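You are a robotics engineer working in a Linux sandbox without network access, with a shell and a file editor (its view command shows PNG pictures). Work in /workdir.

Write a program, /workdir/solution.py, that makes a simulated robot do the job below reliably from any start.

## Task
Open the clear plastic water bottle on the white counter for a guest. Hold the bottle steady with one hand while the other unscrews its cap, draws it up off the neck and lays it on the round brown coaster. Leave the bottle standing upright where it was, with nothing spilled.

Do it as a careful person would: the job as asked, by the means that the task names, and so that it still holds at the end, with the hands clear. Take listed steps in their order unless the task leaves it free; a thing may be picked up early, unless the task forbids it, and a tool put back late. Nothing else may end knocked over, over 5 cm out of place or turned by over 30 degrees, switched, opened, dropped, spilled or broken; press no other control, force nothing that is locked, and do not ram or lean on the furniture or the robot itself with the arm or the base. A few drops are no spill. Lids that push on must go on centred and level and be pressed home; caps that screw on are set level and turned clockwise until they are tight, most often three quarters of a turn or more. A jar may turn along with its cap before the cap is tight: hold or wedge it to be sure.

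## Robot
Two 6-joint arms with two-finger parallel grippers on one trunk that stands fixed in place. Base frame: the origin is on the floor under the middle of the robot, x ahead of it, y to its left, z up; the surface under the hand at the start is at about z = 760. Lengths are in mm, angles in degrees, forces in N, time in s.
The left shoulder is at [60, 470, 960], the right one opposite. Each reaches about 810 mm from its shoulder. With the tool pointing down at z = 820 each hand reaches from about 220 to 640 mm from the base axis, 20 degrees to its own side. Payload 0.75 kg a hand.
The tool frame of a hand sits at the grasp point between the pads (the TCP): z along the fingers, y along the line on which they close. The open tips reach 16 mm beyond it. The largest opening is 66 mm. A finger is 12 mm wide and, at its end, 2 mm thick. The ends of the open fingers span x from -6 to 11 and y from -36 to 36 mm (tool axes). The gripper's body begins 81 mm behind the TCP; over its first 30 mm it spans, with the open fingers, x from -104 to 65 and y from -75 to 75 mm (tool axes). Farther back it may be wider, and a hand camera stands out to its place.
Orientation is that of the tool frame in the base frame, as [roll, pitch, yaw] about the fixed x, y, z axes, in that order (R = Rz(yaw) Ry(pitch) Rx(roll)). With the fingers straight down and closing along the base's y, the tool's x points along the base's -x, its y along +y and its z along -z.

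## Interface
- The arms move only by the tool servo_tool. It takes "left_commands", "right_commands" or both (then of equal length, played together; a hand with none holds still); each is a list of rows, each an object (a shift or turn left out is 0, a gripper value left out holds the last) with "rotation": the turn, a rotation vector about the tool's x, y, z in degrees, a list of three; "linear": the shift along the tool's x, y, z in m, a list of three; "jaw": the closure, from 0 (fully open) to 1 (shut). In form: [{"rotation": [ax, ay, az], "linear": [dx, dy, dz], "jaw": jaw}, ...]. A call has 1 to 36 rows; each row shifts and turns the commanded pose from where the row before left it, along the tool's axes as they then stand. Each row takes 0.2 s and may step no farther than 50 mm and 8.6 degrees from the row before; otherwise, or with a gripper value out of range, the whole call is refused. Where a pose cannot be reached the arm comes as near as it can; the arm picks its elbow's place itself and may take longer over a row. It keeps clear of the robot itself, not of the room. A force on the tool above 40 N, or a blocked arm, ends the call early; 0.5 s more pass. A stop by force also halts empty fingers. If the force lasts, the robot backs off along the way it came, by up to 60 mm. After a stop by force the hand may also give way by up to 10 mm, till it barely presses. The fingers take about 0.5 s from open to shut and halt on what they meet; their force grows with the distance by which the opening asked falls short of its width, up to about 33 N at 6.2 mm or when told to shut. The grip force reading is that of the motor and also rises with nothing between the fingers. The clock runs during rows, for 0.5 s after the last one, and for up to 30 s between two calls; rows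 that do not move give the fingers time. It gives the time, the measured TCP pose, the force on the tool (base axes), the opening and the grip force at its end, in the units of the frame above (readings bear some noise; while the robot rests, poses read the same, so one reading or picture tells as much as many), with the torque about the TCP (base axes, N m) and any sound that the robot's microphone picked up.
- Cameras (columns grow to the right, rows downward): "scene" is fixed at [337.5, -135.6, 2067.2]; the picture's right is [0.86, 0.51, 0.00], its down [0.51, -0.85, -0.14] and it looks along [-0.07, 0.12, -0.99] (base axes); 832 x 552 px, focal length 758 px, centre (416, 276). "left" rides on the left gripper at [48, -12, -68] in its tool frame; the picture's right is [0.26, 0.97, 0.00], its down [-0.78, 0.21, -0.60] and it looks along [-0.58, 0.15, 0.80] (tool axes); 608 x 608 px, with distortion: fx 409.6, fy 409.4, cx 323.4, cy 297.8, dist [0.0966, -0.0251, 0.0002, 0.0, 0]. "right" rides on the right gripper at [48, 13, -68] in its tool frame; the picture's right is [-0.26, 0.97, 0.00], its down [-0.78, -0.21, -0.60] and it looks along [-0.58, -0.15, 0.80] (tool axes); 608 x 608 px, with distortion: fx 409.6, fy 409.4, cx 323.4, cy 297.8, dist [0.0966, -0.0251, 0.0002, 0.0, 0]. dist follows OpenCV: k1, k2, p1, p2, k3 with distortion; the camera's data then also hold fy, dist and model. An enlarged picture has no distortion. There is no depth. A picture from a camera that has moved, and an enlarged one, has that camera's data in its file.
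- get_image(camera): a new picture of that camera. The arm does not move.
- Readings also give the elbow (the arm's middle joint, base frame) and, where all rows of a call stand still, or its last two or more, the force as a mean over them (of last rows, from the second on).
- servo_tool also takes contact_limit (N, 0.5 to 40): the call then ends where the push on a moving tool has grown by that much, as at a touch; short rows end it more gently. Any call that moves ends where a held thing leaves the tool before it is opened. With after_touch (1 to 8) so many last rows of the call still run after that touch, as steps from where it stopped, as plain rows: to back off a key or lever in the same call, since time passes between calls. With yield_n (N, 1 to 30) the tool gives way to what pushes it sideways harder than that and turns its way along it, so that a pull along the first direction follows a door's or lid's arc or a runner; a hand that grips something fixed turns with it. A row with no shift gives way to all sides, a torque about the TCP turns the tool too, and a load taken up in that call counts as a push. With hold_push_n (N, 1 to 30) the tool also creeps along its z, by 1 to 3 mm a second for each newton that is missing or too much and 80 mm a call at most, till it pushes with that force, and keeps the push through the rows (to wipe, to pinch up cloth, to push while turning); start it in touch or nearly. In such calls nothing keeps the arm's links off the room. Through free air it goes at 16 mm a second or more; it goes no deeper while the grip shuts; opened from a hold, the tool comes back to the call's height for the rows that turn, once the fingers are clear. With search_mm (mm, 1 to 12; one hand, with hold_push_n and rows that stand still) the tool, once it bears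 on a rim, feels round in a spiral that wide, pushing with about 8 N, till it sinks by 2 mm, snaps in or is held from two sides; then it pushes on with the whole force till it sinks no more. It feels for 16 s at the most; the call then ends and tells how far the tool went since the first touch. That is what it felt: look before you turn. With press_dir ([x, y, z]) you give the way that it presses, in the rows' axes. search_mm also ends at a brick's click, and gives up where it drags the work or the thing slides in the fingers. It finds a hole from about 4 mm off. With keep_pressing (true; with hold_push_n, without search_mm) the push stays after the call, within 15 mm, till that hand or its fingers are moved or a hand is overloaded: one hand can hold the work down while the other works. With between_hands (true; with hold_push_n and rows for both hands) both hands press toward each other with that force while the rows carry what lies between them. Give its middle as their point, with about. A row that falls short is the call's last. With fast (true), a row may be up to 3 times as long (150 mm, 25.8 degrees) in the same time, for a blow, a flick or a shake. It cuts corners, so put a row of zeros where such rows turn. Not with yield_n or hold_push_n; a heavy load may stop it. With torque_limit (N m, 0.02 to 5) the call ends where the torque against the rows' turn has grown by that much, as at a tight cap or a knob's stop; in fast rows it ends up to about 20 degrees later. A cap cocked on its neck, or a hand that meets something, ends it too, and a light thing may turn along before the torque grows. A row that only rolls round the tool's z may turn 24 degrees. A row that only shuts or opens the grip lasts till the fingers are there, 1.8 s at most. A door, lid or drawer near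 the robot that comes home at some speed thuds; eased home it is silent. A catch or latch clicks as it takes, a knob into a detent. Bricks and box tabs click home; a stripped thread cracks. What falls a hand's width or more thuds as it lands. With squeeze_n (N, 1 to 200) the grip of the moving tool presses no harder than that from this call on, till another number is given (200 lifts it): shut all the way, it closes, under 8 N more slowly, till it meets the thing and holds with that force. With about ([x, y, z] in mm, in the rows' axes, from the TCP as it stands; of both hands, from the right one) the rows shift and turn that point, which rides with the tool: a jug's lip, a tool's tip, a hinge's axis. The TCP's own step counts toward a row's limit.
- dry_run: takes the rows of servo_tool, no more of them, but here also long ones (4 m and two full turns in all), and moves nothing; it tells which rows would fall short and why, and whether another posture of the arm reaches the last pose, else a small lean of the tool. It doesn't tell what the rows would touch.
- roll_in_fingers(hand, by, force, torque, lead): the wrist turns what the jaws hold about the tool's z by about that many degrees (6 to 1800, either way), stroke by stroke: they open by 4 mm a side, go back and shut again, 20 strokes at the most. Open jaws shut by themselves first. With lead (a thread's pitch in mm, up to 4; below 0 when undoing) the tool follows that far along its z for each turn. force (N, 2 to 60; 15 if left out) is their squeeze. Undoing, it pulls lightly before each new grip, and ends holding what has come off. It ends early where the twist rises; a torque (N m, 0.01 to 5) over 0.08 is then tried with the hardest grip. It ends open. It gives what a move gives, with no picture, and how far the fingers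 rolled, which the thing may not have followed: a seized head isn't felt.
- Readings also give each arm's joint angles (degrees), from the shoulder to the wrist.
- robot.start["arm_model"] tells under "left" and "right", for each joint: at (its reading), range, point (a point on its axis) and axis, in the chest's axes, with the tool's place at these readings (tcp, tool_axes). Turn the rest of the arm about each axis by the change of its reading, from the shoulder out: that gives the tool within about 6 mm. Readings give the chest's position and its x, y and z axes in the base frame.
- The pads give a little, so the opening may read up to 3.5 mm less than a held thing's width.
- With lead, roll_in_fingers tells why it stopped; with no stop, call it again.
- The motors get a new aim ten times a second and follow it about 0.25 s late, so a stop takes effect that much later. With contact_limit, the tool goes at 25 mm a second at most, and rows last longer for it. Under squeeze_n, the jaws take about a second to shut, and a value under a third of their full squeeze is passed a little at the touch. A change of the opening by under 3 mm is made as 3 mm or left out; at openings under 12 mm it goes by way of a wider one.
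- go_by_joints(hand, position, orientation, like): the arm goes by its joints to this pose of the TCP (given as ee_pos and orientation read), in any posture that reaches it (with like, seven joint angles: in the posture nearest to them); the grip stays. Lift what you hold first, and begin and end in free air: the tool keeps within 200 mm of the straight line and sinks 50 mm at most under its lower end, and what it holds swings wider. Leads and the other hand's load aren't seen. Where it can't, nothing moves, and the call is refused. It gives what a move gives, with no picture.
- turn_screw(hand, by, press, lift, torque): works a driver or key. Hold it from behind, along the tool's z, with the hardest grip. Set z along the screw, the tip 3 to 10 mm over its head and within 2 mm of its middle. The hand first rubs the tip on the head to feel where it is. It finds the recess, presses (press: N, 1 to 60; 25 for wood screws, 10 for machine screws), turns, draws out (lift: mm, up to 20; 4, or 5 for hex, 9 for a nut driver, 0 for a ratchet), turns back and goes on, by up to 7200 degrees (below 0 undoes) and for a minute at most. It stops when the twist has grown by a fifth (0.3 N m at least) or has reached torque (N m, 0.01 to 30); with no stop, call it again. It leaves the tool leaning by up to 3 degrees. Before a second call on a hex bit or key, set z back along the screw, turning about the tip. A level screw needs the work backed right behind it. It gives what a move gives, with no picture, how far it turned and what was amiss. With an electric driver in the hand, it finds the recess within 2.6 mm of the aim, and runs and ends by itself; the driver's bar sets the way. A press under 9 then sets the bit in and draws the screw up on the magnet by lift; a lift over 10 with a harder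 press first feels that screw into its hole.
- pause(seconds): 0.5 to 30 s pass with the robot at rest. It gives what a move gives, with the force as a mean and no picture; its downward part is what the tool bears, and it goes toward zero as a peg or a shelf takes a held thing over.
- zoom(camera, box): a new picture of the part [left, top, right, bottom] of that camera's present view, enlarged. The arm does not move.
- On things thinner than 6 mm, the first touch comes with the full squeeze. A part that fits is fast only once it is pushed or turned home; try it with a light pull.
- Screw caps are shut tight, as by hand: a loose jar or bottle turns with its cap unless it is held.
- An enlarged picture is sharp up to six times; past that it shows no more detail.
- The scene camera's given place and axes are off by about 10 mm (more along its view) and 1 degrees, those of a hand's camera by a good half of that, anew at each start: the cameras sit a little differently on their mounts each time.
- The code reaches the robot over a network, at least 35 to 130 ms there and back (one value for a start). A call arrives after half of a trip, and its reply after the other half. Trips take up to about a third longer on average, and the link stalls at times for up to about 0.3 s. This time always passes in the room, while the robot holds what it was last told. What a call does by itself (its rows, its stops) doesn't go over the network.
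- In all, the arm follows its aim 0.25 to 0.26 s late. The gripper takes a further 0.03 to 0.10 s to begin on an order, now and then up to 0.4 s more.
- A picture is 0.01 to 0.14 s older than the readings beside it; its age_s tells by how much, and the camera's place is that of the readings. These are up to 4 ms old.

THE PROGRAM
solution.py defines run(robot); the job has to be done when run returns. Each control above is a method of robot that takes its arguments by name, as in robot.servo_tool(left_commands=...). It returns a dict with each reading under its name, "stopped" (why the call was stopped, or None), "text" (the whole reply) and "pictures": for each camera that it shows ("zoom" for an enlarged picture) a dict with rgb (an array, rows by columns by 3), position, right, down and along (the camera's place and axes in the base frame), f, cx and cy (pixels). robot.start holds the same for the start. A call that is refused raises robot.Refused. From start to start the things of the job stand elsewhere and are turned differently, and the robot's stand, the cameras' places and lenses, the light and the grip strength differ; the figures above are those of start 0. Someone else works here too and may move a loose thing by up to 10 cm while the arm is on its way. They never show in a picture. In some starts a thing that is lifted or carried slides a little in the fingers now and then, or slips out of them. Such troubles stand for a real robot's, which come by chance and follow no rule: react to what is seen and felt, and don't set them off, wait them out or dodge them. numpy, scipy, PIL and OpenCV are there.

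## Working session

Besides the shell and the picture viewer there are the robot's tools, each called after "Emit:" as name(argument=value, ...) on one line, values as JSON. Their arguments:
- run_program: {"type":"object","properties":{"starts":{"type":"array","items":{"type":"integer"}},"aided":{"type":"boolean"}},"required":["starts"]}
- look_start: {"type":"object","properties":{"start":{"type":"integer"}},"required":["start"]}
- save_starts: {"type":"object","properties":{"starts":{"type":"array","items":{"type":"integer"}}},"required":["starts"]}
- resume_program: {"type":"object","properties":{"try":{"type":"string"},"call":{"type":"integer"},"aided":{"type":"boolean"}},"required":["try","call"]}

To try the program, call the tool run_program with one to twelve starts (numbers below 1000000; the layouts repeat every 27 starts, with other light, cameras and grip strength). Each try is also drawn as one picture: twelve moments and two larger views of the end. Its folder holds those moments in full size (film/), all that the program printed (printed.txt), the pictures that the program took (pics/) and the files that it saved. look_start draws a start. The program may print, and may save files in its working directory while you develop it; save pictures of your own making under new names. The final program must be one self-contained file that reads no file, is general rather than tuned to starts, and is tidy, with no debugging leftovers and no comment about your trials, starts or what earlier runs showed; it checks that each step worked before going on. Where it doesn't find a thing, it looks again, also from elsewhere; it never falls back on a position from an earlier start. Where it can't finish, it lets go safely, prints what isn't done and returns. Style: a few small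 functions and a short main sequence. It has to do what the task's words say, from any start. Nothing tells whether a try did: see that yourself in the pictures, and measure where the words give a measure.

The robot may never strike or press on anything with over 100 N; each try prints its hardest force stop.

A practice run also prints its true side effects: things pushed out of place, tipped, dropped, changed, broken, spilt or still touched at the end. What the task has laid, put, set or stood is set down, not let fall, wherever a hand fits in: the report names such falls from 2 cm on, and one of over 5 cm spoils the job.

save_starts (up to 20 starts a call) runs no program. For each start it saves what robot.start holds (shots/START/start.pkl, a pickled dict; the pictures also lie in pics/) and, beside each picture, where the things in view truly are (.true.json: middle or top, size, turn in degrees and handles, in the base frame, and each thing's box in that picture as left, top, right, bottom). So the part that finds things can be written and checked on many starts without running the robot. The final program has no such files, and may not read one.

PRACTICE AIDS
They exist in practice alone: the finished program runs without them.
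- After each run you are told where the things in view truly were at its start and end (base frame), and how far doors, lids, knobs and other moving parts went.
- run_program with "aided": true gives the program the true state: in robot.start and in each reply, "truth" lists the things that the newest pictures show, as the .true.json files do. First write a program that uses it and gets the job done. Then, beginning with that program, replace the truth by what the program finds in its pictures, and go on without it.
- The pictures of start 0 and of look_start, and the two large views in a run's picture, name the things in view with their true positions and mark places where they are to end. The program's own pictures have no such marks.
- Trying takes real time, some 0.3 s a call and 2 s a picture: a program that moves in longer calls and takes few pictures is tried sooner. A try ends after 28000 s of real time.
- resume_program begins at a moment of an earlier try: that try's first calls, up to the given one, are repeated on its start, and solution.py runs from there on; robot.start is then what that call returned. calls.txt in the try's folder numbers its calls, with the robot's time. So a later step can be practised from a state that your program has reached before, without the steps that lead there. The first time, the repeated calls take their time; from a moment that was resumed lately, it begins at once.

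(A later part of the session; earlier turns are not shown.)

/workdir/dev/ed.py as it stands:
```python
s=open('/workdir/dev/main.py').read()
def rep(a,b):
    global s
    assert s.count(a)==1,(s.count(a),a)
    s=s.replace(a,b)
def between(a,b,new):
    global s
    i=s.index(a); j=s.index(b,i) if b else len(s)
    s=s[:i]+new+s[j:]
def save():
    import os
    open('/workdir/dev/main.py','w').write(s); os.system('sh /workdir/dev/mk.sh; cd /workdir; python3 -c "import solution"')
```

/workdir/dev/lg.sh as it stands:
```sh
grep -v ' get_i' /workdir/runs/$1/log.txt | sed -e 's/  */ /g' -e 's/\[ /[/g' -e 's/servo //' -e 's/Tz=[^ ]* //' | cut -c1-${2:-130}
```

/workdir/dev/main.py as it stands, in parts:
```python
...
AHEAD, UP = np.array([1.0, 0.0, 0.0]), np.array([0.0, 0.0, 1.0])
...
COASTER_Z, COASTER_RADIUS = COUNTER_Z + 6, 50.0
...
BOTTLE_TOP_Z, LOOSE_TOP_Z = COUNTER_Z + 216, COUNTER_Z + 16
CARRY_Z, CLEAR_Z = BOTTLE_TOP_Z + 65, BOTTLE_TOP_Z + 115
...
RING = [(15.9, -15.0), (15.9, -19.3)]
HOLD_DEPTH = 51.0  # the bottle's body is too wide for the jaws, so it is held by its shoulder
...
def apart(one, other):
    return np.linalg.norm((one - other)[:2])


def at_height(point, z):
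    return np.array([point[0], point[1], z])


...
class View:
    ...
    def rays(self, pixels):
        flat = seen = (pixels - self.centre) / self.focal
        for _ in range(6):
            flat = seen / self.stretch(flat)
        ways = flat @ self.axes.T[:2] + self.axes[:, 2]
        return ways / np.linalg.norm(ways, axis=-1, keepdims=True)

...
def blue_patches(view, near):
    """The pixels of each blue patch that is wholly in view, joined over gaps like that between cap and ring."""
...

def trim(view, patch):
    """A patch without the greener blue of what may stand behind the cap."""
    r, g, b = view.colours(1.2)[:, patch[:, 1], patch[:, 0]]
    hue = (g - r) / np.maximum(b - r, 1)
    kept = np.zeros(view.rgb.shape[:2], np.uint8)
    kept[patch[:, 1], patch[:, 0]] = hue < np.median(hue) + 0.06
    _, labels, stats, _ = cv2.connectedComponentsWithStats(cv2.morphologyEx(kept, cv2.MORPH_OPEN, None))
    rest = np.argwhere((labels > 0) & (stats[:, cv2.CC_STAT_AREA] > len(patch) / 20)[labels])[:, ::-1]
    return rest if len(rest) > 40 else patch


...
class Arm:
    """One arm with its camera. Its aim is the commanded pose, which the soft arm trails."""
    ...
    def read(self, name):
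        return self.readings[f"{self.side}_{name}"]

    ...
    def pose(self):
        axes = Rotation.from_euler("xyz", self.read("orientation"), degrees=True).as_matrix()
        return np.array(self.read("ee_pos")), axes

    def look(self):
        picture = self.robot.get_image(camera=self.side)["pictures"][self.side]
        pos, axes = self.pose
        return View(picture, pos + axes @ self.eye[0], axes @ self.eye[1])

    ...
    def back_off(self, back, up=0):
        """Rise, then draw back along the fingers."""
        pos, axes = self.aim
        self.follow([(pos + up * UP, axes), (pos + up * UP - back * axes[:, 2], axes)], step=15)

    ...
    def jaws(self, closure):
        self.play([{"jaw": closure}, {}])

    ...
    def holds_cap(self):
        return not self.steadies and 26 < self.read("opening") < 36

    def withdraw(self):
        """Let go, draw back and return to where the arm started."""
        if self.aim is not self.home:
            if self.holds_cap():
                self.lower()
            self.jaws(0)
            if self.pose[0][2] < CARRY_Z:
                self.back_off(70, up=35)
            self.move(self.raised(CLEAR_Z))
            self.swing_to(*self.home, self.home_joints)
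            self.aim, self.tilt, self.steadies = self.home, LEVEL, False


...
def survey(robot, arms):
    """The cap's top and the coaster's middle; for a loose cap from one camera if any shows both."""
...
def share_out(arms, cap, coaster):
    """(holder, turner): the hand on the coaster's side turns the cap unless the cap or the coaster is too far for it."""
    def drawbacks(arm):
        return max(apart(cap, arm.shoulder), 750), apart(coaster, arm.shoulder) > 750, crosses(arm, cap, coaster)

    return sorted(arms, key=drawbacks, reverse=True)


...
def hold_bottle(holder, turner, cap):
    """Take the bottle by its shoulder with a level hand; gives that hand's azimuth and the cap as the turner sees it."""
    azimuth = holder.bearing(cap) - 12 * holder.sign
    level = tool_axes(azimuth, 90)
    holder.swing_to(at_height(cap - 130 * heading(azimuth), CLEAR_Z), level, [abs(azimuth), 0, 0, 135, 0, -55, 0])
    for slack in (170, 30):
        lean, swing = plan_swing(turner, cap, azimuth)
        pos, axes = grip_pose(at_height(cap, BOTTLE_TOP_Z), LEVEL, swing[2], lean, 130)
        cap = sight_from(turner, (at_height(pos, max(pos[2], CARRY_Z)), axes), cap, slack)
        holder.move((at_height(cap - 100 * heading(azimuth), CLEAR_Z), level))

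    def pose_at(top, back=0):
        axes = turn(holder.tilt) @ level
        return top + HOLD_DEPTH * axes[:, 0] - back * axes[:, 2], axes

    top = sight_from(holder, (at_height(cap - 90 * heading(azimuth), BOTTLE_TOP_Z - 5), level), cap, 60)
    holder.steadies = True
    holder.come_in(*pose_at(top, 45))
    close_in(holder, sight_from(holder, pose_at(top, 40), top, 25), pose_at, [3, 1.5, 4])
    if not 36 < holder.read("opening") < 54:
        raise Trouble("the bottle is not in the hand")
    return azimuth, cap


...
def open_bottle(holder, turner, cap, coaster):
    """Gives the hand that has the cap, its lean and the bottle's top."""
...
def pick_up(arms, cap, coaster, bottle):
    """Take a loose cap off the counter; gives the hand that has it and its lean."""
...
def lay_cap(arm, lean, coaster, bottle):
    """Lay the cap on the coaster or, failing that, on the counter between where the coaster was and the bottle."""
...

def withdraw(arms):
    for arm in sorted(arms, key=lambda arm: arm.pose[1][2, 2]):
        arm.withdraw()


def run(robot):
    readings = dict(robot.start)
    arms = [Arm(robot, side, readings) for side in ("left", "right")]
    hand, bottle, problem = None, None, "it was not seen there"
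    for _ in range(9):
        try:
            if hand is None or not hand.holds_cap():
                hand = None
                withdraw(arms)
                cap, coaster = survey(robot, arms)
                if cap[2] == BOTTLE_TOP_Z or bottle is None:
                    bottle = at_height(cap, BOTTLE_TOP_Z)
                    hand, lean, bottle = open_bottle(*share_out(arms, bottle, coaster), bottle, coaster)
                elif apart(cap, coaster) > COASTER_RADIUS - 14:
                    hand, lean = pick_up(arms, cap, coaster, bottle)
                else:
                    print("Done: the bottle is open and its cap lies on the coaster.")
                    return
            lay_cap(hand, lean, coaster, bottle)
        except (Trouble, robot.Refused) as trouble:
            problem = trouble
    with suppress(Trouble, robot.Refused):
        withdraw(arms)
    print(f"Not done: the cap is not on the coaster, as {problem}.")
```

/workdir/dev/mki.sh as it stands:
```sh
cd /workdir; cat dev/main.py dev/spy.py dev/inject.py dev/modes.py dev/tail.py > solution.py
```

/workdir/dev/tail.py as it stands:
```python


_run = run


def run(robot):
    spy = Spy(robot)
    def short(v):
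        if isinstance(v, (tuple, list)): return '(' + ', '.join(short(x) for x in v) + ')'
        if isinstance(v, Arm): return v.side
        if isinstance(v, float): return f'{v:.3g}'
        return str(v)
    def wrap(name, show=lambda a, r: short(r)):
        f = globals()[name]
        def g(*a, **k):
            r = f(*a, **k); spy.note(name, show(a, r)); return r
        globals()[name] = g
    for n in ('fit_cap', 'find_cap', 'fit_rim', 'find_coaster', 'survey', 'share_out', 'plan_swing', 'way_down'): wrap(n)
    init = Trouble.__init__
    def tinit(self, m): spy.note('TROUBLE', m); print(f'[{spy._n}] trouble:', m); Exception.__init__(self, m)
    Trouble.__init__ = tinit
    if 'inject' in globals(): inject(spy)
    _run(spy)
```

```bash
cd /workdir && cat > /tmp/p.py <<'EOF'
exec(open('/workdir/dev/ed.py').read())
rep('''    holder.steadies = True
    holder.come_in''','''    holder.come_in''')
rep('''    if not 36 < holder.read("opening") < 54:
''','''    holder.steadies = 36 < holder.read("opening") < 54
    if not holder.steadies:
''')
rep('''            self.jaws(0)
            if self.pose[0][2] < CARRY_Z:
                self.back_off(70, up=35)
''','''            ring = self.pose[0] + (HOLD_DEPTH + RING[0][1]) * UP
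            self.jaws(0)
            if self.pose[0][2] < CARRY_Z:
                self.back_off(70, up=35)
            if self.steadies and not shows_blue(self.look(), ring):
                print("Not done: the bottle is not seen standing where it was held.")
''')
rep('''def trim(view, patch):''','''def shows_blue(view, point):
    """Whether something blue is within 25 mm of the line of sight to the point."""
    return any(np.linalg.norm(np.cross(view.rays(patch), point - view.place), axis=1).min() < 25
               for patch in blue_patches(view, point))


def trim(view, patch):''')
rep('''def withdraw(arms):
    for arm in sorted(arms, key=lambda arm: arm.pose[1][2, 2]):
''','''def withdraw(arms):
    """Clear the hands, the level one last."""
    for arm in sorted(arms, key=lambda arm: arm.pose[1][2, 2]):
''')
between("def run(robot):",None,'''def run(robot):
    readings = dict(robot.start)
    arms = [Arm(robot, side, readings) for side in ("left", "right")]
    hand, bottle, opened, problem = None, None, False, "it was not seen there"
    for _ in range(9):
        try:
            if hand is None or not hand.holds_cap():
                hand = None
                withdraw(arms)
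                cap, coaster = survey(robot, arms)
                opened = bottle is not None and cap[2] != BOTTLE_TOP_Z
                if not opened:
                    bottle = at_height(cap, BOTTLE_TOP_Z)
                    hand, lean, bottle = open_bottle(*share_out(arms, bottle, coaster), bottle, coaster)
                    opened = True
                elif apart(cap, coaster) > COASTER_RADIUS - 14:
                    hand, lean = pick_up(arms, cap, coaster, bottle)
                else:
                    print("The bottle is open and its cap lies on the coaster.")
                    return
            lay_cap(hand, lean, coaster, bottle)
        except (Trouble, robot.Refused) as trouble:
            problem = trouble
    with suppress(Trouble, robot.Refused):
        withdraw(arms)
    print(f"Not done: the cap is not {'on the coaster' if opened else 'off the bottle'}, as {problem}.")
''')
save()
EOF
python3 /tmp/p.py; cat > dev/modes.py <<'EOF'
MODES = {(340, 103): ("L", 0), (316, 182): ("L", 0), (311, 126): ("L", 0), (372, 156): ("L", 0), (391, 65): ("L", 0)}
EOF
sh dev/mki.sh; python3 -c "import solution"
```

```text
(no output)
```

Emit:
run_program(starts=[4,823,827,831,812,832,814,824,829,821,828,834], aided=true)

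```text
start 4: the program ran to its end; ended at 149 s after 122 calls; force stops 0; side effects: none; picture: runs/020_start4/film.png
truly, at the start (base frame, mm): water bottle middle [573.0, 3.0, 866.0], turned 75.0 degrees; coaster middle [626.0, -141.0, 763.0], turned -96.0 degrees; lid middle [573.0, 3.0, 970.0], turned 75.0 degrees
truly, at the end (base frame, mm): water bottle middle [571.0, -1.0, 866.0], turned 79.0 degrees; coaster middle [626.0, -142.0, 763.0], turned -96.0 degrees; lid middle [612.0, -143.0, 772.0], turned -76.0 degrees
truly, parts that move: top right drawer unit drawer slides from 0 (shut) to 455 (open) mm: 0 at the start, 0 to 0 on the way, 0 at the end
mode  0
The bottle is open and its cap lies on the coaster.

start 823: the program ran to its end; ended at 156 s after 150 calls; force stops 0; side effects: none; picture: runs/020_start823/film.png
truly, at the start (base frame, mm): water bottle middle [340.0, 103.0, 866.0], turned 64.0 degrees; coaster middle [277.0, -113.0, 763.0], turned 16.0 degrees; lid middle [340.0, 103.0, 970.0], turned 64.0 degrees; amber glass middle [540.0, 320.0, 821.0], turned 20.0 degrees; used clear glass middle [550.0, 180.0, 819.0], turned 0.0 degrees
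truly, at the end (base frame, mm): water bottle middle [338.0, 103.0, 866.0], turned 63.0 degrees; coaster middle [277.0, -115.0, 763.0], turned 16.0 degrees; lid middle [295.0, -107.0, 772.0], turned -30.0 degrees; used clear glass middle [550.0, 180.0, 819.0], turned 0.0 degrees
mode L 0
Not done: the cap is not on the coaster, as it found no way there; nothing moved.

start 827: the program ran to its end; ended at 141 s after 99 calls; force stops 0; side effects: none; picture: runs/020_start827/film.png
truly, at the start (base frame, mm): water bottle middle [316.0, 182.0, 866.0], turned -99.0 degrees; coaster middle [438.0, 124.0, 763.0], turned -107.0 degrees; lid middle [316.0, 182.0, 970.0], turned -99.0 degrees; used clear glass middle [262.0, 516.0, 819.0], turned 45.0 degrees
truly, at the end (base frame, mm): water bottle middle [312.0, 178.0, 866.0], turned -114.0 degrees; coaster middle [438.0, 124.0, 763.0], turned -107.0 degrees; used clear glass middle [262.0, 516.0, 819.0], turned 45.0 degrees
truly, parts that move: top right drawer unit drawer slides from 0 (shut) to 455 (open) mm: 0 at the start, 0 to 0 on the way, 0 at the end; second right drawer unit drawer slides from 0 (shut) to 455 (open) mm: 0 at the start, 0 to 0 on the way, 0 at the end
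mode L 0
[82] trouble: there is no way down for the cap
[82] trouble: there is no way down for the cap
[82] trouble: there is no way down for the cap
[82] trouble: there is no way down for the cap
[82] trouble: there is no way down for the cap
[82] trouble: there is no way down for the cap
[82] trouble: there is no way down for the cap
[82] trouble: there is no way down for the cap
[82] trouble: there is no way down for the cap
Not done: the cap is not on the coaster, as there is no way down for the cap.

start 831: the program ran to its end; ended at 318 s after 246 calls; force stops 0; side effects: none; picture: runs/020_start831/film.png
truly, at the start (base frame, mm): water bottle middle [311.0, 126.0, 866.0], turned -129.0 degrees; coaster middle [350.0, -39.0, 763.0], turned -58.0 degrees; lid middle [311.0, 126.0, 970.0], turned -129.0 degrees; amber glass middle [540.0, 320.0, 821.0], turned 20.0 degrees; used clear glass middle [550.0, 180.0, 819.0], turned 0.0 degrees
truly, at the end (base frame, mm): water bottle middle [302.0, 125.0, 866.0], turned -85.0 degrees; coaster middle [350.0, -39.0, 763.0], turned -58.0 degrees; lid middle [469.0, 113.0, 776.0], turned 87.0 degrees; amber glass middle [540.0, 320.0, 821.0], turned 20.0 degrees; used clear glass middle [550.0, 180.0, 819.0], turned 0.0 degrees
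mode L 0
Not done: the bottle is not seen standing where it was held.
Not done: the bottle is not seen standing where it was held.
[152] trouble: the cap is not where it was seen before
[167] trouble: the cap is not where it was seen before
[182] trouble: the cap is not where it was seen before
[197] trouble: the cap is not where it was seen before
[212] trouble: the cap is not where it was seen before
[227] trouble: the cap is not where it was seen before
[242] trouble: the cap is not where it was seen before
Not done: the cap is not on the coaster, as the cap is not where it was seen before.

start 812: the program ran to its end; ended at 179 s after 127 calls; force stops 0; side effects: none; picture: runs/020_start812/film.png
truly, at the start (base frame, mm): water bottle middle [372.0, 156.0, 866.0], turned -178.0 degrees; coaster middle [420.0, -250.0, 763.0], turned 165.0 degrees; lid middle [372.0, 156.0, 970.0], turned -178.0 degrees; amber glass middle [590.0, 370.0, 821.0], turned 20.0 degrees; used clear glass middle [600.0, 230.0, 819.0], turned 0.0 degrees
truly, at the end (base frame, mm): water bottle middle [369.0, 160.0, 866.0], turned -175.0 degrees; coaster middle [421.0, -249.0, 763.0], turned 165.0 degrees; lid middle [411.0, -252.0, 772.0], turned 98.0 degrees; amber glass middle [590.0, 370.0, 821.0], turned 20.0 degrees; used clear glass middle [600.0, 230.0, 819.0], turned 0.0 degrees
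truly, parts that move: top right drawer unit drawer slides from 0 (shut) to 455 (open) mm: 0 at the start, 0 to 0 on the way, 0 at the end
mode L 0
The bottle is open and its cap lies on the coaster.

start 832: the program ran to its end; ended at 143 s after 105 calls; force stops 0; side effects: none; picture: runs/020_start832/film.png
truly, at the start (base frame, mm): water bottle middle [391.0, 65.0, 866.0], turned -62.0 degrees; coaster middle [357.0, -87.0, 763.0], turned -51.0 degrees; lid middle [391.0, 65.0, 970.0], turned -62.0 degrees; amber glass middle [540.0, 370.0, 821.0], turned 20.0 degrees; used clear glass middle [550.0, 230.0, 819.0], turned 0.0 degrees; paper plate middle [710.0, 310.0, 768.0], turned 0.0 degrees
truly, at the end (base frame, mm): water bottle middle [390.0, 71.0, 866.0], turned -63.0 degrees; coaster middle [357.0, -87.0, 763.0], turned -51.0 degrees; amber glass middle [540.0, 370.0, 821.0], turned 20.0 degrees; used clear glass middle [550.0, 230.0, 819.0], turned 0.0 degrees; lid middle [469.0, 476.0, 766.0], turned 39.0 degrees; paper plate middle [710.0, 310.0, 768.0], turned 0.0 degrees
truly, parts that move: top right drawer unit drawer slides from 0 (shut) to 455 (open) mm: 0 at the start, 0 to 0 on the way, 0 at the end; second right drawer unit drawer slides from 0 (shut) to 455 (open) mm: 0 at the start, 0 to 0 on the way, 0 at the end
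mode L 0
[92] trouble: there is no way down for the cap
[92] trouble: there is no way down for the cap
[92] trouble: there is no way down for the cap
[92] trouble: there is no way down for the cap
[92] trouble: there is no way down for the cap
[92] trouble: there is no way down for the cap
[92] trouble: there is no way down for the cap
[92] trouble: there is no way down for the cap
[92] trouble: there is no way down for the cap
Not done: the cap is not on the coaster, as there is no way down for the cap.

start 814: the program ran to its end; ended at 142 s after 116 calls; force stops 0; side effects: none; picture: runs/020_start814/film.png
truly, at the start (base frame, mm): water bottle middle [573.0, 3.0, 866.0], turned 75.0 degrees; coaster middle [626.0, -141.0, 763.0], turned -96.0 degrees; lid middle [573.0, 3.0, 970.0], turned 75.0 degrees
truly, at the end (base frame, mm): water bottle middle [570.0, -4.0, 866.0], turned 78.0 degrees; coaster middle [625.0, -143.0, 763.0], turned -96.0 degrees
truly, parts that move: top right drawer unit drawer slides from 0 (shut) to 455 (open) mm: 0 at the start, 0 to 0 on the way, 0 at the end
mode  0
The bottle is open and its cap lies on the coaster.

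start 824: the program ran to its end; ended at 223 s after 297 calls; force stops 0; side effects: none; picture: runs/020_start824/film.png
truly, at the start (base frame, mm): water bottle middle [415.0, 138.0, 866.0], turned 43.0 degrees; coaster middle [282.0, -269.0, 763.0], turned 101.0 degrees; lid middle [415.0, 138.0, 970.0], turned 43.0 degrees; amber glass middle [540.0, 320.0, 821.0], turned 20.0 degrees; used clear glass middle [550.0, 180.0, 819.0], turned 0.0 degrees
truly, at the end (base frame, mm): water bottle middle [413.0, 134.0, 866.0], turned 44.0 degrees; coaster middle [282.0, -268.0, 763.0], turned 101.0 degrees; amber glass middle [540.0, 320.0, 821.0], turned 20.0 degrees; used clear glass middle [550.0, 180.0, 819.0], turned 0.0 degrees; lid middle [293.0, -262.0, 772.0], turned 61.0 degrees
truly, parts that move: top right drawer unit drawer slides from 0 (shut) to 455 (open) mm: 0 at the start, 0 to 0 on the way, 0 at the end; second right drawer unit drawer slides from 0 (shut) to 455 (open) mm: 0 at the start, 0 to 0 on the way, 0 at the end; third right drawer unit drawer slides from 0 (shut) to 455 (open) mm: 0 at the start, 0 to 0 on the way, 0 at the end
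mode  0
The bottle is open and its cap lies on the coaster.

start 829: the program ran to its end; ended at 149 s after 108 calls; force stops 0; side effects: none; picture: runs/020_start829/film.png
truly, at the start (base frame, mm): water bottle middle [393.0, 139.0, 866.0], turned -136.0 degrees; coaster middle [456.0, -200.0, 763.0], turned -95.0 degrees; lid middle [393.0, 139.0, 970.0], turned -136.0 degrees; amber glass middle [590.0, 320.0, 821.0], turned 20.0 degrees
truly, at the end (base frame, mm): water bottle middle [393.0, 136.0, 866.0], turned -136.0 degrees; coaster middle [455.0, -199.0, 763.0], turned -95.0 degrees; lid middle [444.0, -198.0, 772.0], turned 94.0 degrees; used clear glass middle [600.0, 180.0, 819.0], turned 0.0 degrees
truly, parts that move: top right drawer unit drawer slides from 0 (shut) to 455 (open) mm: 0 at the start, 0 to 0 on the way, 0 at the end; second right drawer unit drawer slides from 0 (shut) to 455 (open) mm: 0 at the start, 0 to 0 on the way, 0 at the end
mode  0
The bottle is open and its cap lies on the coaster.

start 821: the program ran to its end; ended at 140 s after 90 calls; force stops 0; side effects: none; picture: runs/020_start821/film.png
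truly, at the start (base frame, mm): water bottle middle [325.0, -21.0, 866.0], turned 45.0 degrees; coaster middle [474.0, -348.0, 763.0], turned -131.0 degrees; lid middle [325.0, -21.0, 970.0], turned 45.0 degrees; used clear glass middle [600.0, 130.0, 819.0], turned 0.0 degrees; amber glass middle [590.0, 270.0, 821.0], turned 20.0 degrees
truly, at the end (base frame, mm): water bottle middle [322.0, -22.0, 866.0], turned 45.0 degrees; coaster middle [471.0, -353.0, 763.0], turned -131.0 degrees; used clear glass middle [600.0, 130.0, 819.0], turned 0.0 degrees; lid middle [471.0, -353.0, 772.0], turned -111.0 degrees; amber glass middle [590.0, 270.0, 821.0], turned 20.0 degrees
truly, parts that move: top right drawer unit drawer slides from 0 (shut) to 455 (open) mm: 0 at the start, 0 to 0 on the way, 0 at the end
mode  0
The bottle is open and its cap lies on the coaster.

start 828: the program ran to its end; ended at 168 s after 122 calls; force stops 0; side effects: none; picture: runs/020_start828/film.png
truly, at the start (base frame, mm): water bottle middle [490.0, -88.0, 866.0], turned -37.0 degrees; coaster middle [370.0, -163.0, 763.0], turned 13.0 degrees; lid middle [490.0, -88.0, 970.0], turned -37.0 degrees; used clear glass middle [600.0, 130.0, 819.0], turned 0.0 degrees
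truly, at the end (base frame, mm): water bottle middle [488.0, -90.0, 866.0], turned -38.0 degrees; coaster middle [367.0, -160.0, 763.0], turned 13.0 degrees; lid middle [349.0, -170.0, 772.0], turned -140.0 degrees; used clear glass middle [600.0, 130.0, 819.0], turned 0.0 degrees; amber glass middle [590.0, 270.0, 821.0], turned 20.0 degrees
truly, parts that move: top right drawer unit drawer slides from 0 (shut) to 455 (open) mm: 0 at the start, 0 to 0 on the way, 0 at the end
mode  0
The bottle is open and its cap lies on the coaster.

start 834: the program ran to its end; ended at 127 s after 89 calls; force stops 0; side effects: none; picture: runs/020_start834/film.png
truly, at the start (base frame, mm): water bottle middle [470.0, -34.0, 866.0], turned 129.0 degrees; coaster middle [408.0, -356.0, 763.0], turned 54.0 degrees; lid middle [470.0, -34.0, 970.0], turned 129.0 degrees; used clear glass middle [600.0, 130.0, 819.0], turned 0.0 degrees
truly, at the end (base frame, mm): water bottle middle [468.0, -37.0, 866.0], turned 135.0 degrees; coaster middle [407.0, -356.0, 763.0], turned 55.0 degrees; used clear glass middle [600.0, 130.0, 819.0], turned 0.0 degrees; lid middle [409.0, -356.0, 772.0], turned -43.0 degrees
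truly, parts that move: top right drawer unit drawer slides from 0 (shut) to 455 (open) mm: 0 at the start, 0 to 0 on the way, 0 at the end
mode  0
The bottle is open and its cap lies on the coaster.
```

```bash
cd /workdir && echo == 823; sh dev/lg.sh 020_start823 150 | grep -v '# fit' | grep -v dry_r | sed -E 's/F=\[[^]]*\] //' | sed -n '/way_down/,$p' | head -40; echo == 824; sh dev/lg.sh 020_start824 150 | grep -E 'survey|find_coaster|way_down|TROUBLE|hold_push|go_by'| sed -E 's/F=\[[^]]*\] //'
```

```text
== 823
 # way_down (-54.5, 45)
104 lx9 t=117 p=[216.3 -17.6 1048.4] o=30.3 g=32.2 (r z1073.0 w65.5) | w [338 103 866] y63 t0 | l [215 -26 1044] y-29 t12 
105 lx8 t=120 p=[216.3 -29.6 858. ] o=30.3 g=32.6 (r z1073.0 w65.5) | w [338 103 866] y63 t0 | l [216 -36 850] y-29 t12 
 # find_coaster [283. -113.2 769. ]
110 lx5 t=122 p=[293.7 -100.8 804.3] o=30.3 g=32.4 (r z1072.9 w65.5) | w [338 103 866] y63 t0 | l [296 -108 795] y-29 t10 
111 lx12 hold_push_n=2 t=124 p=[295.5 -103.3 785.3] o=30.3 g=32.9 (r z1072.9 w65.5) | w [338 103 866] y63 t0 | l [297 -110 775] y-29 t11 
112 lx5 hold_push_n=2 t=126 p=[295.8 -104.2 785.2] o=30.3 g=33.0 (r z1072.8 w65.5) | w [338 103 866] y63 t0 | l [298 -111 775] y-29 t11 
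113 lx2 jaw=0.35 t=128 p=[295.8 -104.3 785.3] o=43.4 g=0.1 (r z1072.7 w65.5) | w [338 103 866] y63 t0 | l [296 -109 772] y-30 t0 
114 lx5 t=129 p=[294.6 -100.7 804.5] o=43.4 g=0.1 (r z1072.6 w65.5) | w [338 103 866] y63 t0 | l [295 -107 772] y-30 t0 
115 lx2 jaw=0.00 t=130 p=[294.1 -100.4 804.7] o=66.0 g=0.1 (r z1072.5 w65.5) | w [338 103 866] y63 t0 | l [295 -107 772] y-30 t0 
116 lx8 t=133 p=[269.3 -64.4 893.3] o=66.0 g=0.1 (r z1072.2 w65.5) | w [338 103 866] y63 t0 | l [295 -107 772] y-30 t0 
117 lx8 t=134 p=[263.6 -60.1 997.3] o=66.0 g=0.0 (r z1073.5 w65.5) | w [338 103 866] y63 t0 | l [295 -107 772] y-30 t0 left hand out of r
 # REFUSED go_by_joints it found no way there; nothing moved
119 lx2 jaw=0.00 t=136 p=[263.5 -60.6 998.8] o=66.0 g=0.1 (r z1075.2 w65.5) | w [338 103 866] y63 t0 | l [295 -107 772] y-30 t0 
120 lx8 t=136 p=[263.5 -60.7 999.2] o=66.0 g=0.1 (r z1075.6 w65.5) | w [338 103 866] y63 t0 | l [295 -107 772] y-30 t0 left hand out of r
121 lx4 t=137 p=[263.3 -61. 999.6] o=66.0 g=0.1 (r z1075.8 w65.5) | w [338 103 866] y63 t0 | l [295 -107 772] y-30 t0 left hand out of re
 # REFUSED go_by_joints it found no way there; nothing moved
123 lx2 jaw=0.00 t=138 p=[263.2 -61.1 1000. ] o=66.0 g=0.1 (r z1076.1 w65.5) | w [338 103 866] y63 t0 | l [295 -107 772] y-30 t0 
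124 lx8 t=139 p=[263.3 -61.1 1000.3] o=66.0 g=0.1 (r z1076.3 w65.5) | w [338 103 866] y63 t0 | l [295 -107 772] y-30 t0 left hand out of 
125 lx4 t=140 p=[263.3 -61.1 1000.5] o=66.0 g=0.0 (r z1076.7 w65.5) | w [338 103 866] y63 t0 | l [295 -107 772] y-30 t0 left hand out of 
 # REFUSED go_by_joints it found no way there; nothing moved
127 lx2 jaw=0.00 t=141 p=[263.2 -61.2 1000.7] o=66.0 g=0.0 (r z1076.9 w65.5) | w [338 103 866] y63 t0 | l [295 -107 772] y-30 t0 
128 lx8 t=142 p=[263.2 -61.5 1000.9] o=66.0 g=0.0 (r z1077.1 w65.5) | w [338 103 866] y63 t0 | l [295 -107 772] y-30 t0 left hand out of r
129 lx4 t=142 p=[263.1 -61.6 1001.1] o=66.0 g=0.2 (r z1077.2 w65.5) | w [338 103 866] y63 t0 | l [295 -107 772] y-30 t0 left hand out of r
 # REFUSED go_by_joints it found no way there; nothing moved
131 lx2 jaw=0.00 t=143 p=[263.1 -61.6 1001.2] o=66.0 g=0.1 (r z1077.4 w65.5) | w [338 103 866] y63 t0 | l [295 -107 772] y-30 t0 
132 lx8 t=144 p=[263. -61.6 1001.4] o=66.0 g=0.0 (r z1077.5 w65.5) | w [338 103 866] y63 t0 | l [295 -107 772] y-30 t0 left hand out of re
133 lx4 t=145 p=[263. -61.5 1001.6] o=66.0 g=0.1 (r z1077.6 w65.5) | w [338 103 866] y63 t0 | l [295 -107 772] y-30 t0 left hand out of re
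 # REFUSED go_by_joints it found no way there; nothing moved
135 lx2 jaw=0.00 t=146 p=[262.9 -61.5 1001.8] o=66.0 g=0.1 (r z1077.8 w65.5) | w [338 103 866] y63 t0 | l [295 -107 772] y-30 t0 
136 lx8 t=147 p=[262.9 -61.5 1001.9] o=66.0 g=0.0 (r z1077.9 w65.5) | w [338 103 866] y63 t0 | l [295 -107 772] y-30 t0 left hand out of 
137 lx4 t=148 p=[262.8 -61.5 1002. ] o=66.0 g=0.0 (r z1077.9 w65.5) | w [338 103 866] y63 t0 | l [295 -107 772] y-30 t0 left hand out of r
 # REFUSED go_by_joints it found no way there; nothing moved
139 lx2 jaw=0.00 t=149 p=[262.8 -61.5 1002.1] o=66.0 g=0.0 (r z1078.0 w65.5) | w [338 103 866] y63 t0 | l [295 -107 772] y-30 t0 
140 lx8 t=150 p=[262.7 -61.6 1002.1] o=66.0 g=0.1 (r z1078.1 w65.5) | w [338 103 866] y63 t0 | l [295 -107 772] y-30 t0 left hand out of 
141 lx4 t=150 p=[262.6 -61.6 1002.2] o=66.0 g=0.1 (r z1078.2 w65.5) | w [338 103 866] y63 t0 | l [295 -107 772] y-30 t0 left hand out of 
 # REFUSED go_by_joints it found no way there; nothing moved
143 lx2 jaw=0.00 t=151 p=[262.6 -61.6 1002.3] o=66.0 g=0.1 (r z1078.3 w65.5) | w [338 103 866] y63 t0 | l [295 -107 772] y-30 t0 
144 lx8 t=152 p=[262.5 -61.6 1002.4] o=66.0 g=0.0 (r z1078.3 w65.5) | w [338 103 866] y63 t0 | l [295 -107 772] y-30 t0 left hand out of 
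145 lx4 t=153 p=[262.5 -61.6 1002.5] o=66.0 g=0.1 (r z1078.4 w65.5) | w [338 103 866] y63 t0 | l [295 -107 772] y-30 t0 left hand out of 
== 824
 # find_coaster [286.7 -266.3 766. ]
 # survey ([416.3 136.3 976. ], [286.7 -266.3 766. ])
3 go_by left t=4 p=[344.2 241.5 1083.2] o=66.0 g=0.1 | w [415 138 866] y43 t0 | l [415 138 970] y43 t0 
79 rx15 hold_push_n=2 (l z926.9 w45.3) t=104 p=[411.3 118.8 989.7] o=30.4 g=33.1 | w [409 129 868] y42 t2 | l [406 127 974] y-64 t2 
87 rx15 hold_push_n=2 (l z926.2 w45.0) t=120 p=[413.4 117.3 1015.4] o=30.7 g=32.3 | w [413 134 867] y44 t1 | l [409 126 998] y-8 t2 
88 rx7 hold_push_n=2 (l z926.2 w45.0) t=122 p=[413.4 117.8 1027.1] o=30.7 g=33.4 | w [413 134 867] y44 t1 | l [410 126 1009] y-8 t2 
 # way_down None
 # way_down (119, 40)
245 rx12 hold_push_n=2 (l z926.3 w45.0) t=152 p=[372.4 -191.2 792.2] o=30.4 g=32.3 | w [413 134 867] y44 t1 | l [366 -190 782] y20 t24 
246 rx5 hold_push_n=2 (l z926.3 w45.0) t=153 p=[372.4 -191.2 787.4] o=30.4 g=31.9 | w [413 134 867] y44 t1 | l [366 -190 777] y20 t24 
247 rx5 hold_push_n=2 (l z926.3 w45.0) t=155 p=[372.3 -191.2 782.7] o=30.4 g=32.4 | w [413 134 867] y44 t1 | l [366 -190 772] y20 t24 
248 rx5 hold_push_n=2 (l z926.3 w45.0) t=156 p=[372.7 -190.8 782.7] o=30.4 g=32.4 | w [413 134 867] y44 t1 | l [366 -190 772] y20 t24 
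254 go_by right t=168 p=[288.6 -36.5 1072.6] o=66.0 g=0.0 | w [414 134 867] y44 t1 | l [365 -189 766] y18 t0 
259 go_by left t=176 p=[333.9 255.5 1075.1] o=65.7 g=0.1 | w [413 134 866] y44 t0 | l [365 -189 766] y18 t0 
 # find_coaster [286.7 -266.4 766. ]
 # survey ([367.6 -186.9 776. ], [286.7 -266.4 766. ])
 # way_down (12.6, 30)
 # way_down (56.9, 30)
 # find_coaster [292.7 -269. 773.1]
284 rx12 hold_push_n=2 (l z1076.1 w65.7) t=203 p=[288.3 -277. 801.6] o=30.4 g=32.2 | w [413 134 866] y44 t0 | l [288 -264 789] y62 t8 
285 rx5 hold_push_n=2 (l z1076.0 w65.7) t=205 p=[288.9 -276.8 798. ] o=30.4 g=32.8 | w [413 134 866] y44 t0 | l [290 -264 785] y62 t7 
286 rx5 hold_push_n=2 (l z1076.0 w65.7) t=206 p=[288.9 -276.6 793.2] o=30.4 g=32.4 | w [413 134 866] y44 t0 | l [291 -263 781] y62 t7 
287 rx5 hold_push_n=2 (l z1075.9 w65.7) t=208 p=[288.9 -276.5 789.4] o=30.4 g=32.6 | w [413 134 866] y44 t0 | l [291 -263 778] y62 t7 
288 rx5 hold_push_n=2 (l z1075.9 w65.7) t=210 p=[289.3 -276. 785.8] o=30.4 g=32.6 | w [413 134 866] y44 t0 | l [292 -262 774] y62 t7 
289 rx5 hold_push_n=2 (l z1075.8 w65.7) t=211 p=[289.8 -275.5 785.6] o=30.4 g=33.1 | w [413 134 866] y44 t0 | l [293 -262 774] y62 t7 
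295 go_by right t=222 p=[288. -36.1 1072.5] o=66.0 g=0.0 | w [413 134 866] y44 t0 | l [293 -262 772] y61 t0 
 # find_coaster [286.7 -265.7 766. ]
 # survey ([298.1 -261.2 776. ], [286.7 -265.7 766. ])
```

```bash
cd /workdir && echo == 831; sh dev/lg.sh 020_start831 170 | grep -E 'survey|plan_sw|find_coaster|way_down|TROUBLE|hold_push|go_by|jaw=|x(1[5-9]|2[0-9]) ' | grep -v dry_r | head -70
```

```text
== 831
 # find_coaster [335.3 -46.3 766. ]
 # survey ([300.2 117.9 976. ], [335.3 -46.3 766. ])
3 go_by right t=4 p=[279.2 -5.5 1072.9] F=[7 13 -2] o=66.0 g=0.0 | w [311 126 866] y-129 t0 | l [311 126 970] y-129 t0 
 # plan_swing (30, [-95.7 -75.7 -55.7 -35.7 -15.7])
 # plan_swing (30, [-92.1 -72.1 -52.1 -32.1 -12.1])
17 rx2 jaw=1.00 (l z1080.0 w66.0) t=19 p=[302. 124.8 929.7] F=[-4 -10 5] o=43.9 g=31.7 | w [311 126 867] y-129 t0 | l [311 126 970] y-129 t0 
 # plan_swing (30, [-92.4 -72.4 -52.4 -32.4 -12.4])
35 lx2 jaw=1.00 t=37 p=[310.3 130.9 978.1] F=[-3 2 4] o=30.6 g=31.9 (r z929.8 w43.8) | w [311 127 867] y-129 t0 | l [311 128 970] y-129 t1 
36 lx22 t=42 p=[317.9 132.6 987. ] F=[-3 10 2] o=30.6 g=31.8 (r z930.6 w43.3) | w [309 127 867] y-127 t1 | l [310 129 971] y-53 t1 
37 lx2 jaw=0.00 t=44 p=[317.9 132.4 985.1] F=[-2 8 -1] o=65.6 g=0.1 (r z930.6 w43.3) | w [309 127 867] y-127 t1 | l [310 129 971] y-53 t1 
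44 lx2 jaw=1.00 t=53 p=[309.4 135. 978. ] F=[1 0 7] o=30.6 g=32.2 (r z930.6 w43.2) | w [310 127 867] y-127 t1 | l [310 129 971] y-53 t1 
45 lx22 t=58 p=[315.4 133.7 986.5] F=[-4 10 1] o=30.6 g=31.6 (r z930.8 w43.1) | w [309 127 867] y-127 t1 | l [310 130 972] y24 t1 
46 lx2 jaw=0.00 t=60 p=[315.5 133.9 985.4] F=[-1 4 2] o=65.6 g=0.0 (r z930.8 w43.1) | w [309 127 867] y-127 t1 | l [310 130 972] y24 t1 
53 lx2 jaw=1.00 t=69 p=[309.9 134.7 977.1] F=[1 1 6] o=30.6 g=32.4 (r z930.7 w43.1) | w [310 127 867] y-127 t1 | l [311 129 972] y24 t1 
54 lx22 t=74 p=[316.2 133.8 985.2] F=[-5 9 1] o=30.6 g=32.2 (r z931.0 w43.0) | w [309 127 867] y-127 t2 | l [310 130 973] y101 t2 
55 lx2 jaw=0.00 t=76 p=[316.5 134.4 983.9] F=[-3 8 0] o=65.6 g=0.0 (r z931.0 w43.0) | w [309 127 867] y-127 t2 | l [310 130 973] y101 t2 
62 lx2 jaw=1.00 t=86 p=[309.3 132.9 978.2] F=[5 0 8] o=30.6 g=32.0 (r z931.0 w43.0) | w [309 127 867] y-127 t1 | l [310 130 973] y101 t1 
63 lx22 t=91 p=[317.3 133.7 986.6] F=[-4 11 0] o=30.6 g=32.4 (r z931.4 w42.8) | w [309 127 867] y-127 t1 | l [309 130 974] y178 t2 
64 lx15 hold_push_n=2 t=94 p=[316.9 133.4 996.4] F=[0 4 -6] o=30.6 g=31.8 (r z931.5 w42.8) | w [309 127 867] y-127 t1 | l [309 130 984] y178 t1 
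65 lx15 hold_push_n=2 t=98 p=[316.9 132. 1012.6] F=[2 0 -8] o=30.5 g=32.4 (r z931.5 w42.8) | w [309 127 867] y-127 t1 | l [309 128 1000] y178 t0 
67 rx2 jaw=0.00 (l z1041.5 w30.5) t=100 p=[300.8 127.7 930.3] F=[0 -1 2] o=65.8 g=0.2 | w [309 125 866] y-127 t0 | l [309 126 1029] y178 t0 
 # REFUSED go_by_joints it found no way there; nothing moved
72 lx12 hold_push_n=2 t=108 p=[317. 129.2 1035.3] F=[4 -8 5] o=30.5 g=32.6 (r z1090.0 w65.8) | w [309 125 866] y-127 t0 | l [309 125 1023] y178 t2 
73 lx5 hold_push_n=2 t=109 p=[317. 128.9 1034.9] F=[5 -8 8] o=30.5 g=32.9 (r z1089.8 w65.8) | w [309 125 866] y-127 t0 | l [310 124 1022] y178 t2 
74 lx2 jaw=0.00 t=110 p=[322.9 136.4 1035.9] F=[5 3 5] o=63.8 g=0.1 (r z1090.4 w65.8) | w [309 125 866] y-127 t0 | l [309 125 973] y175 t0 
77 go_by left t=115 p=[319. 316.6 1149.5] F=[0 -1 -7] o=65.5 g=0.0 | w [309 125 866] y-127 t0 | l [309 125 973] y175 t0 
78 rx2 jaw=0.00 (l z1149.8 w65.5) t=116 p=[289.2 59.8 1106.5] F=[-2 -3 -1] o=65.8 g=0.2 | w [309 125 866] y-127 t0 | l [309 125 973] y175 t0 
81 go_by right t=121 p=[291.1 -28.9 1071.3] F=[-12 -24 -13] o=65.8 g=0.0 | w [309 125 866] y-127 t0 | l [309 125 973] y175 t0 
 # find_coaster [335.3 -46.4 766. ]
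 # survey ([300.3 115.6 976. ], [335.3 -46.4 766. ])
84 go_by right t=125 p=[279.1 -7.8 1072.1] F=[7 14 -3] o=65.8 g=0.0 | w [309 125 866] y-127 t0 | l [309 125 973] y175 t0 
 # plan_swing (30, [-95.9 -75.9 -55.9 -35.9 -15.9])
 # plan_swing (30, [-92.5 -72.5 -52.5 -32.5 -12.5])
100 rx2 jaw=1.00 (l z1081.3 w65.5) t=141 p=[299.4 119.8 933.4] F=[-5 -12 4] o=42.7 g=31.9 | w [309 125 867] y-127 t0 | l [309 125 973] y175 t0 
 # plan_swing (30, [-92.7 -72.7 -52.7 -32.7 -12.7])
122 lx2 jaw=1.00 t=164 p=[307.7 131. 979.7] F=[5 0 10] o=30.5 g=32.5 (r z933.7 w42.5) | w [309 126 867] y-127 t1 | l [309 127 973] y175 t1 
123 lx22 t=169 p=[311.7 128.1 987. ] F=[-4 9 4] o=30.6 g=31.1 (r z939.6 w36.6) | w [303 125 867] y-85 t0 | l [303 125 973] y-140 t0 
124 lx15 hold_push_n=2 t=173 p=[312.5 130. 993.3] F=[-2 4 -7] o=30.4 g=31.9 (r z939.7 w36.6) | w [303 125 867] y-85 t0 | l [304 127 980] y-138 t1 
125 lx15 hold_push_n=2 t=176 p=[313.8 130.4 1007.2] F=[0 -2 -8] o=30.4 g=32.6 (r z939.7 w36.6) | w [303 125 867] y-85 t0 | l [305 127 993] y-138 t1 
127 rx2 jaw=0.00 (l z1040.9 w30.4) t=179 p=[294.4 125.4 939.7] F=[0 2 0] o=65.6 g=0.1 | w [302 125 866] y-85 t0 | l [306 125 1027] y-138 t1 
 # REFUSED go_by_joints it found no way there; nothing moved
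132 lx12 hold_push_n=2 t=187 p=[315.2 128.2 1034.1] F=[3 -9 6] o=30.4 g=31.8 (r z1089.3 w65.5) | w [302 125 866] y-85 t0 | l [307 124 1021] y-138 t1 
133 lx5 hold_push_n=2 t=188 p=[315.4 127.9 1033.7] F=[3 -7 6] o=30.4 g=31.5 (r z1089.3 w65.6) | w [302 125 866] y-85 t0 | l [307 124 1020] y-138 t1 
134 lx2 jaw=0.00 t=190 p=[318.3 132.2 1033.2] F=[4 -5 6] o=65.3 g=0.1 (r z1089.5 w65.6) | w [302 125 866] y-85 t0 | l [490 164 777] y-29 t103 heard: thud
137 go_by left t=194 p=[318.7 316.9 1149.2] F=[1 -2 -7] o=66.0 g=0.1 | w [302 125 866] y-85 t0 | l [469 113 776] y87 t90 
138 rx2 jaw=0.00 (l z1150.1 w66.0) t=195 p=[289.6 55.8 1099. ] F=[0 -1 -3] o=65.6 g=0.1 | w [302 125 866] y-85 t0 | l [469 113 776] y87 t90 
141 go_by right t=200 p=[291.2 -28.7 1071.7] F=[-12 -24 -14] o=65.6 g=0.1 | w [302 125 866] y-85 t0 | l [469 113 776] y87 t90 
 # find_coaster [335.3 -46.4 766. ]
 # survey ([461.3 99.7 776. ], [335.3 -46.4 766. ])
 # way_down (54.8, 45)
 # TROUBLE the cap is not where it was seen before
153 rx2 jaw=0.00 (l z1153.1 w66.0) t=210 p=[406.2 17.3 841.2] F=[-4 -1 3] o=65.6 g=0.1 | w [302 125 866] y-85 t0 | l [469 113 776] y87 t90 
156 go_by right t=216 p=[289.9 -28.9 1071.3] F=[-12 -24 -13] o=65.6 g=0.0 | w [302 125 866] y-85 t0 | l [469 113 776] y87 t90 
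 # find_coaster [335.3 -46.4 766. ]
 # survey ([461.3 99.7 776. ], [335.3 -46.4 766. ])
 # way_down (54.8, 45)
 # TROUBLE the cap is not where it was seen before
168 rx2 jaw=0.00 (l z1154.2 w66.0) t=227 p=[405.6 18.3 842.2] F=[-3 -3 4] o=65.6 g=0.1 | w [302 125 866] y-85 t0 | l [469 113 776] y87 t90 
171 go_by right t=233 p=[290.1 -28.2 1071.1] F=[-11 -24 -12] o=65.6 g=0.1 | w [302 125 866] y-85 t0 | l [469 113 776] y87 t90 
 # find_coaster [335.3 -46.4 766. ]
 # survey ([461.3 99.7 776. ], [335.3 -46.4 766. ])
 # way_down (54.8, 45)
 # TROUBLE the cap is not where it was seen before
183 rx2 jaw=0.00 (l z1155.1 w66.0) t=243 p=[404.5 17.2 839.9] F=[-5 -5 2] o=65.6 g=0.1 | w [302 125 866] y-85 t0 | l [469 113 776] y87 t90 
186 go_by right t=250 p=[289.9 -28.5 1071.4] F=[-11 -25 -14] o=65.6 g=0.2 | w [302 125 866] y-85 t0 | l [469 113 776] y87 t90 
 # find_coaster [335.3 -46.4 766. ]
 # survey ([461.3 99.7 776. ], [335.3 -46.4 766. ])
 # way_down (54.8, 45)
 # TROUBLE the cap is not where it was seen before
198 rx2 jaw=0.00 (l z1155.7 w66.0) t=260 p=[406.5 18.7 841.7] F=[-2 1 2] o=65.6 g=0.0 | w [302 125 866] y-85 t0 | l [469 113 776] y87 t90 
```

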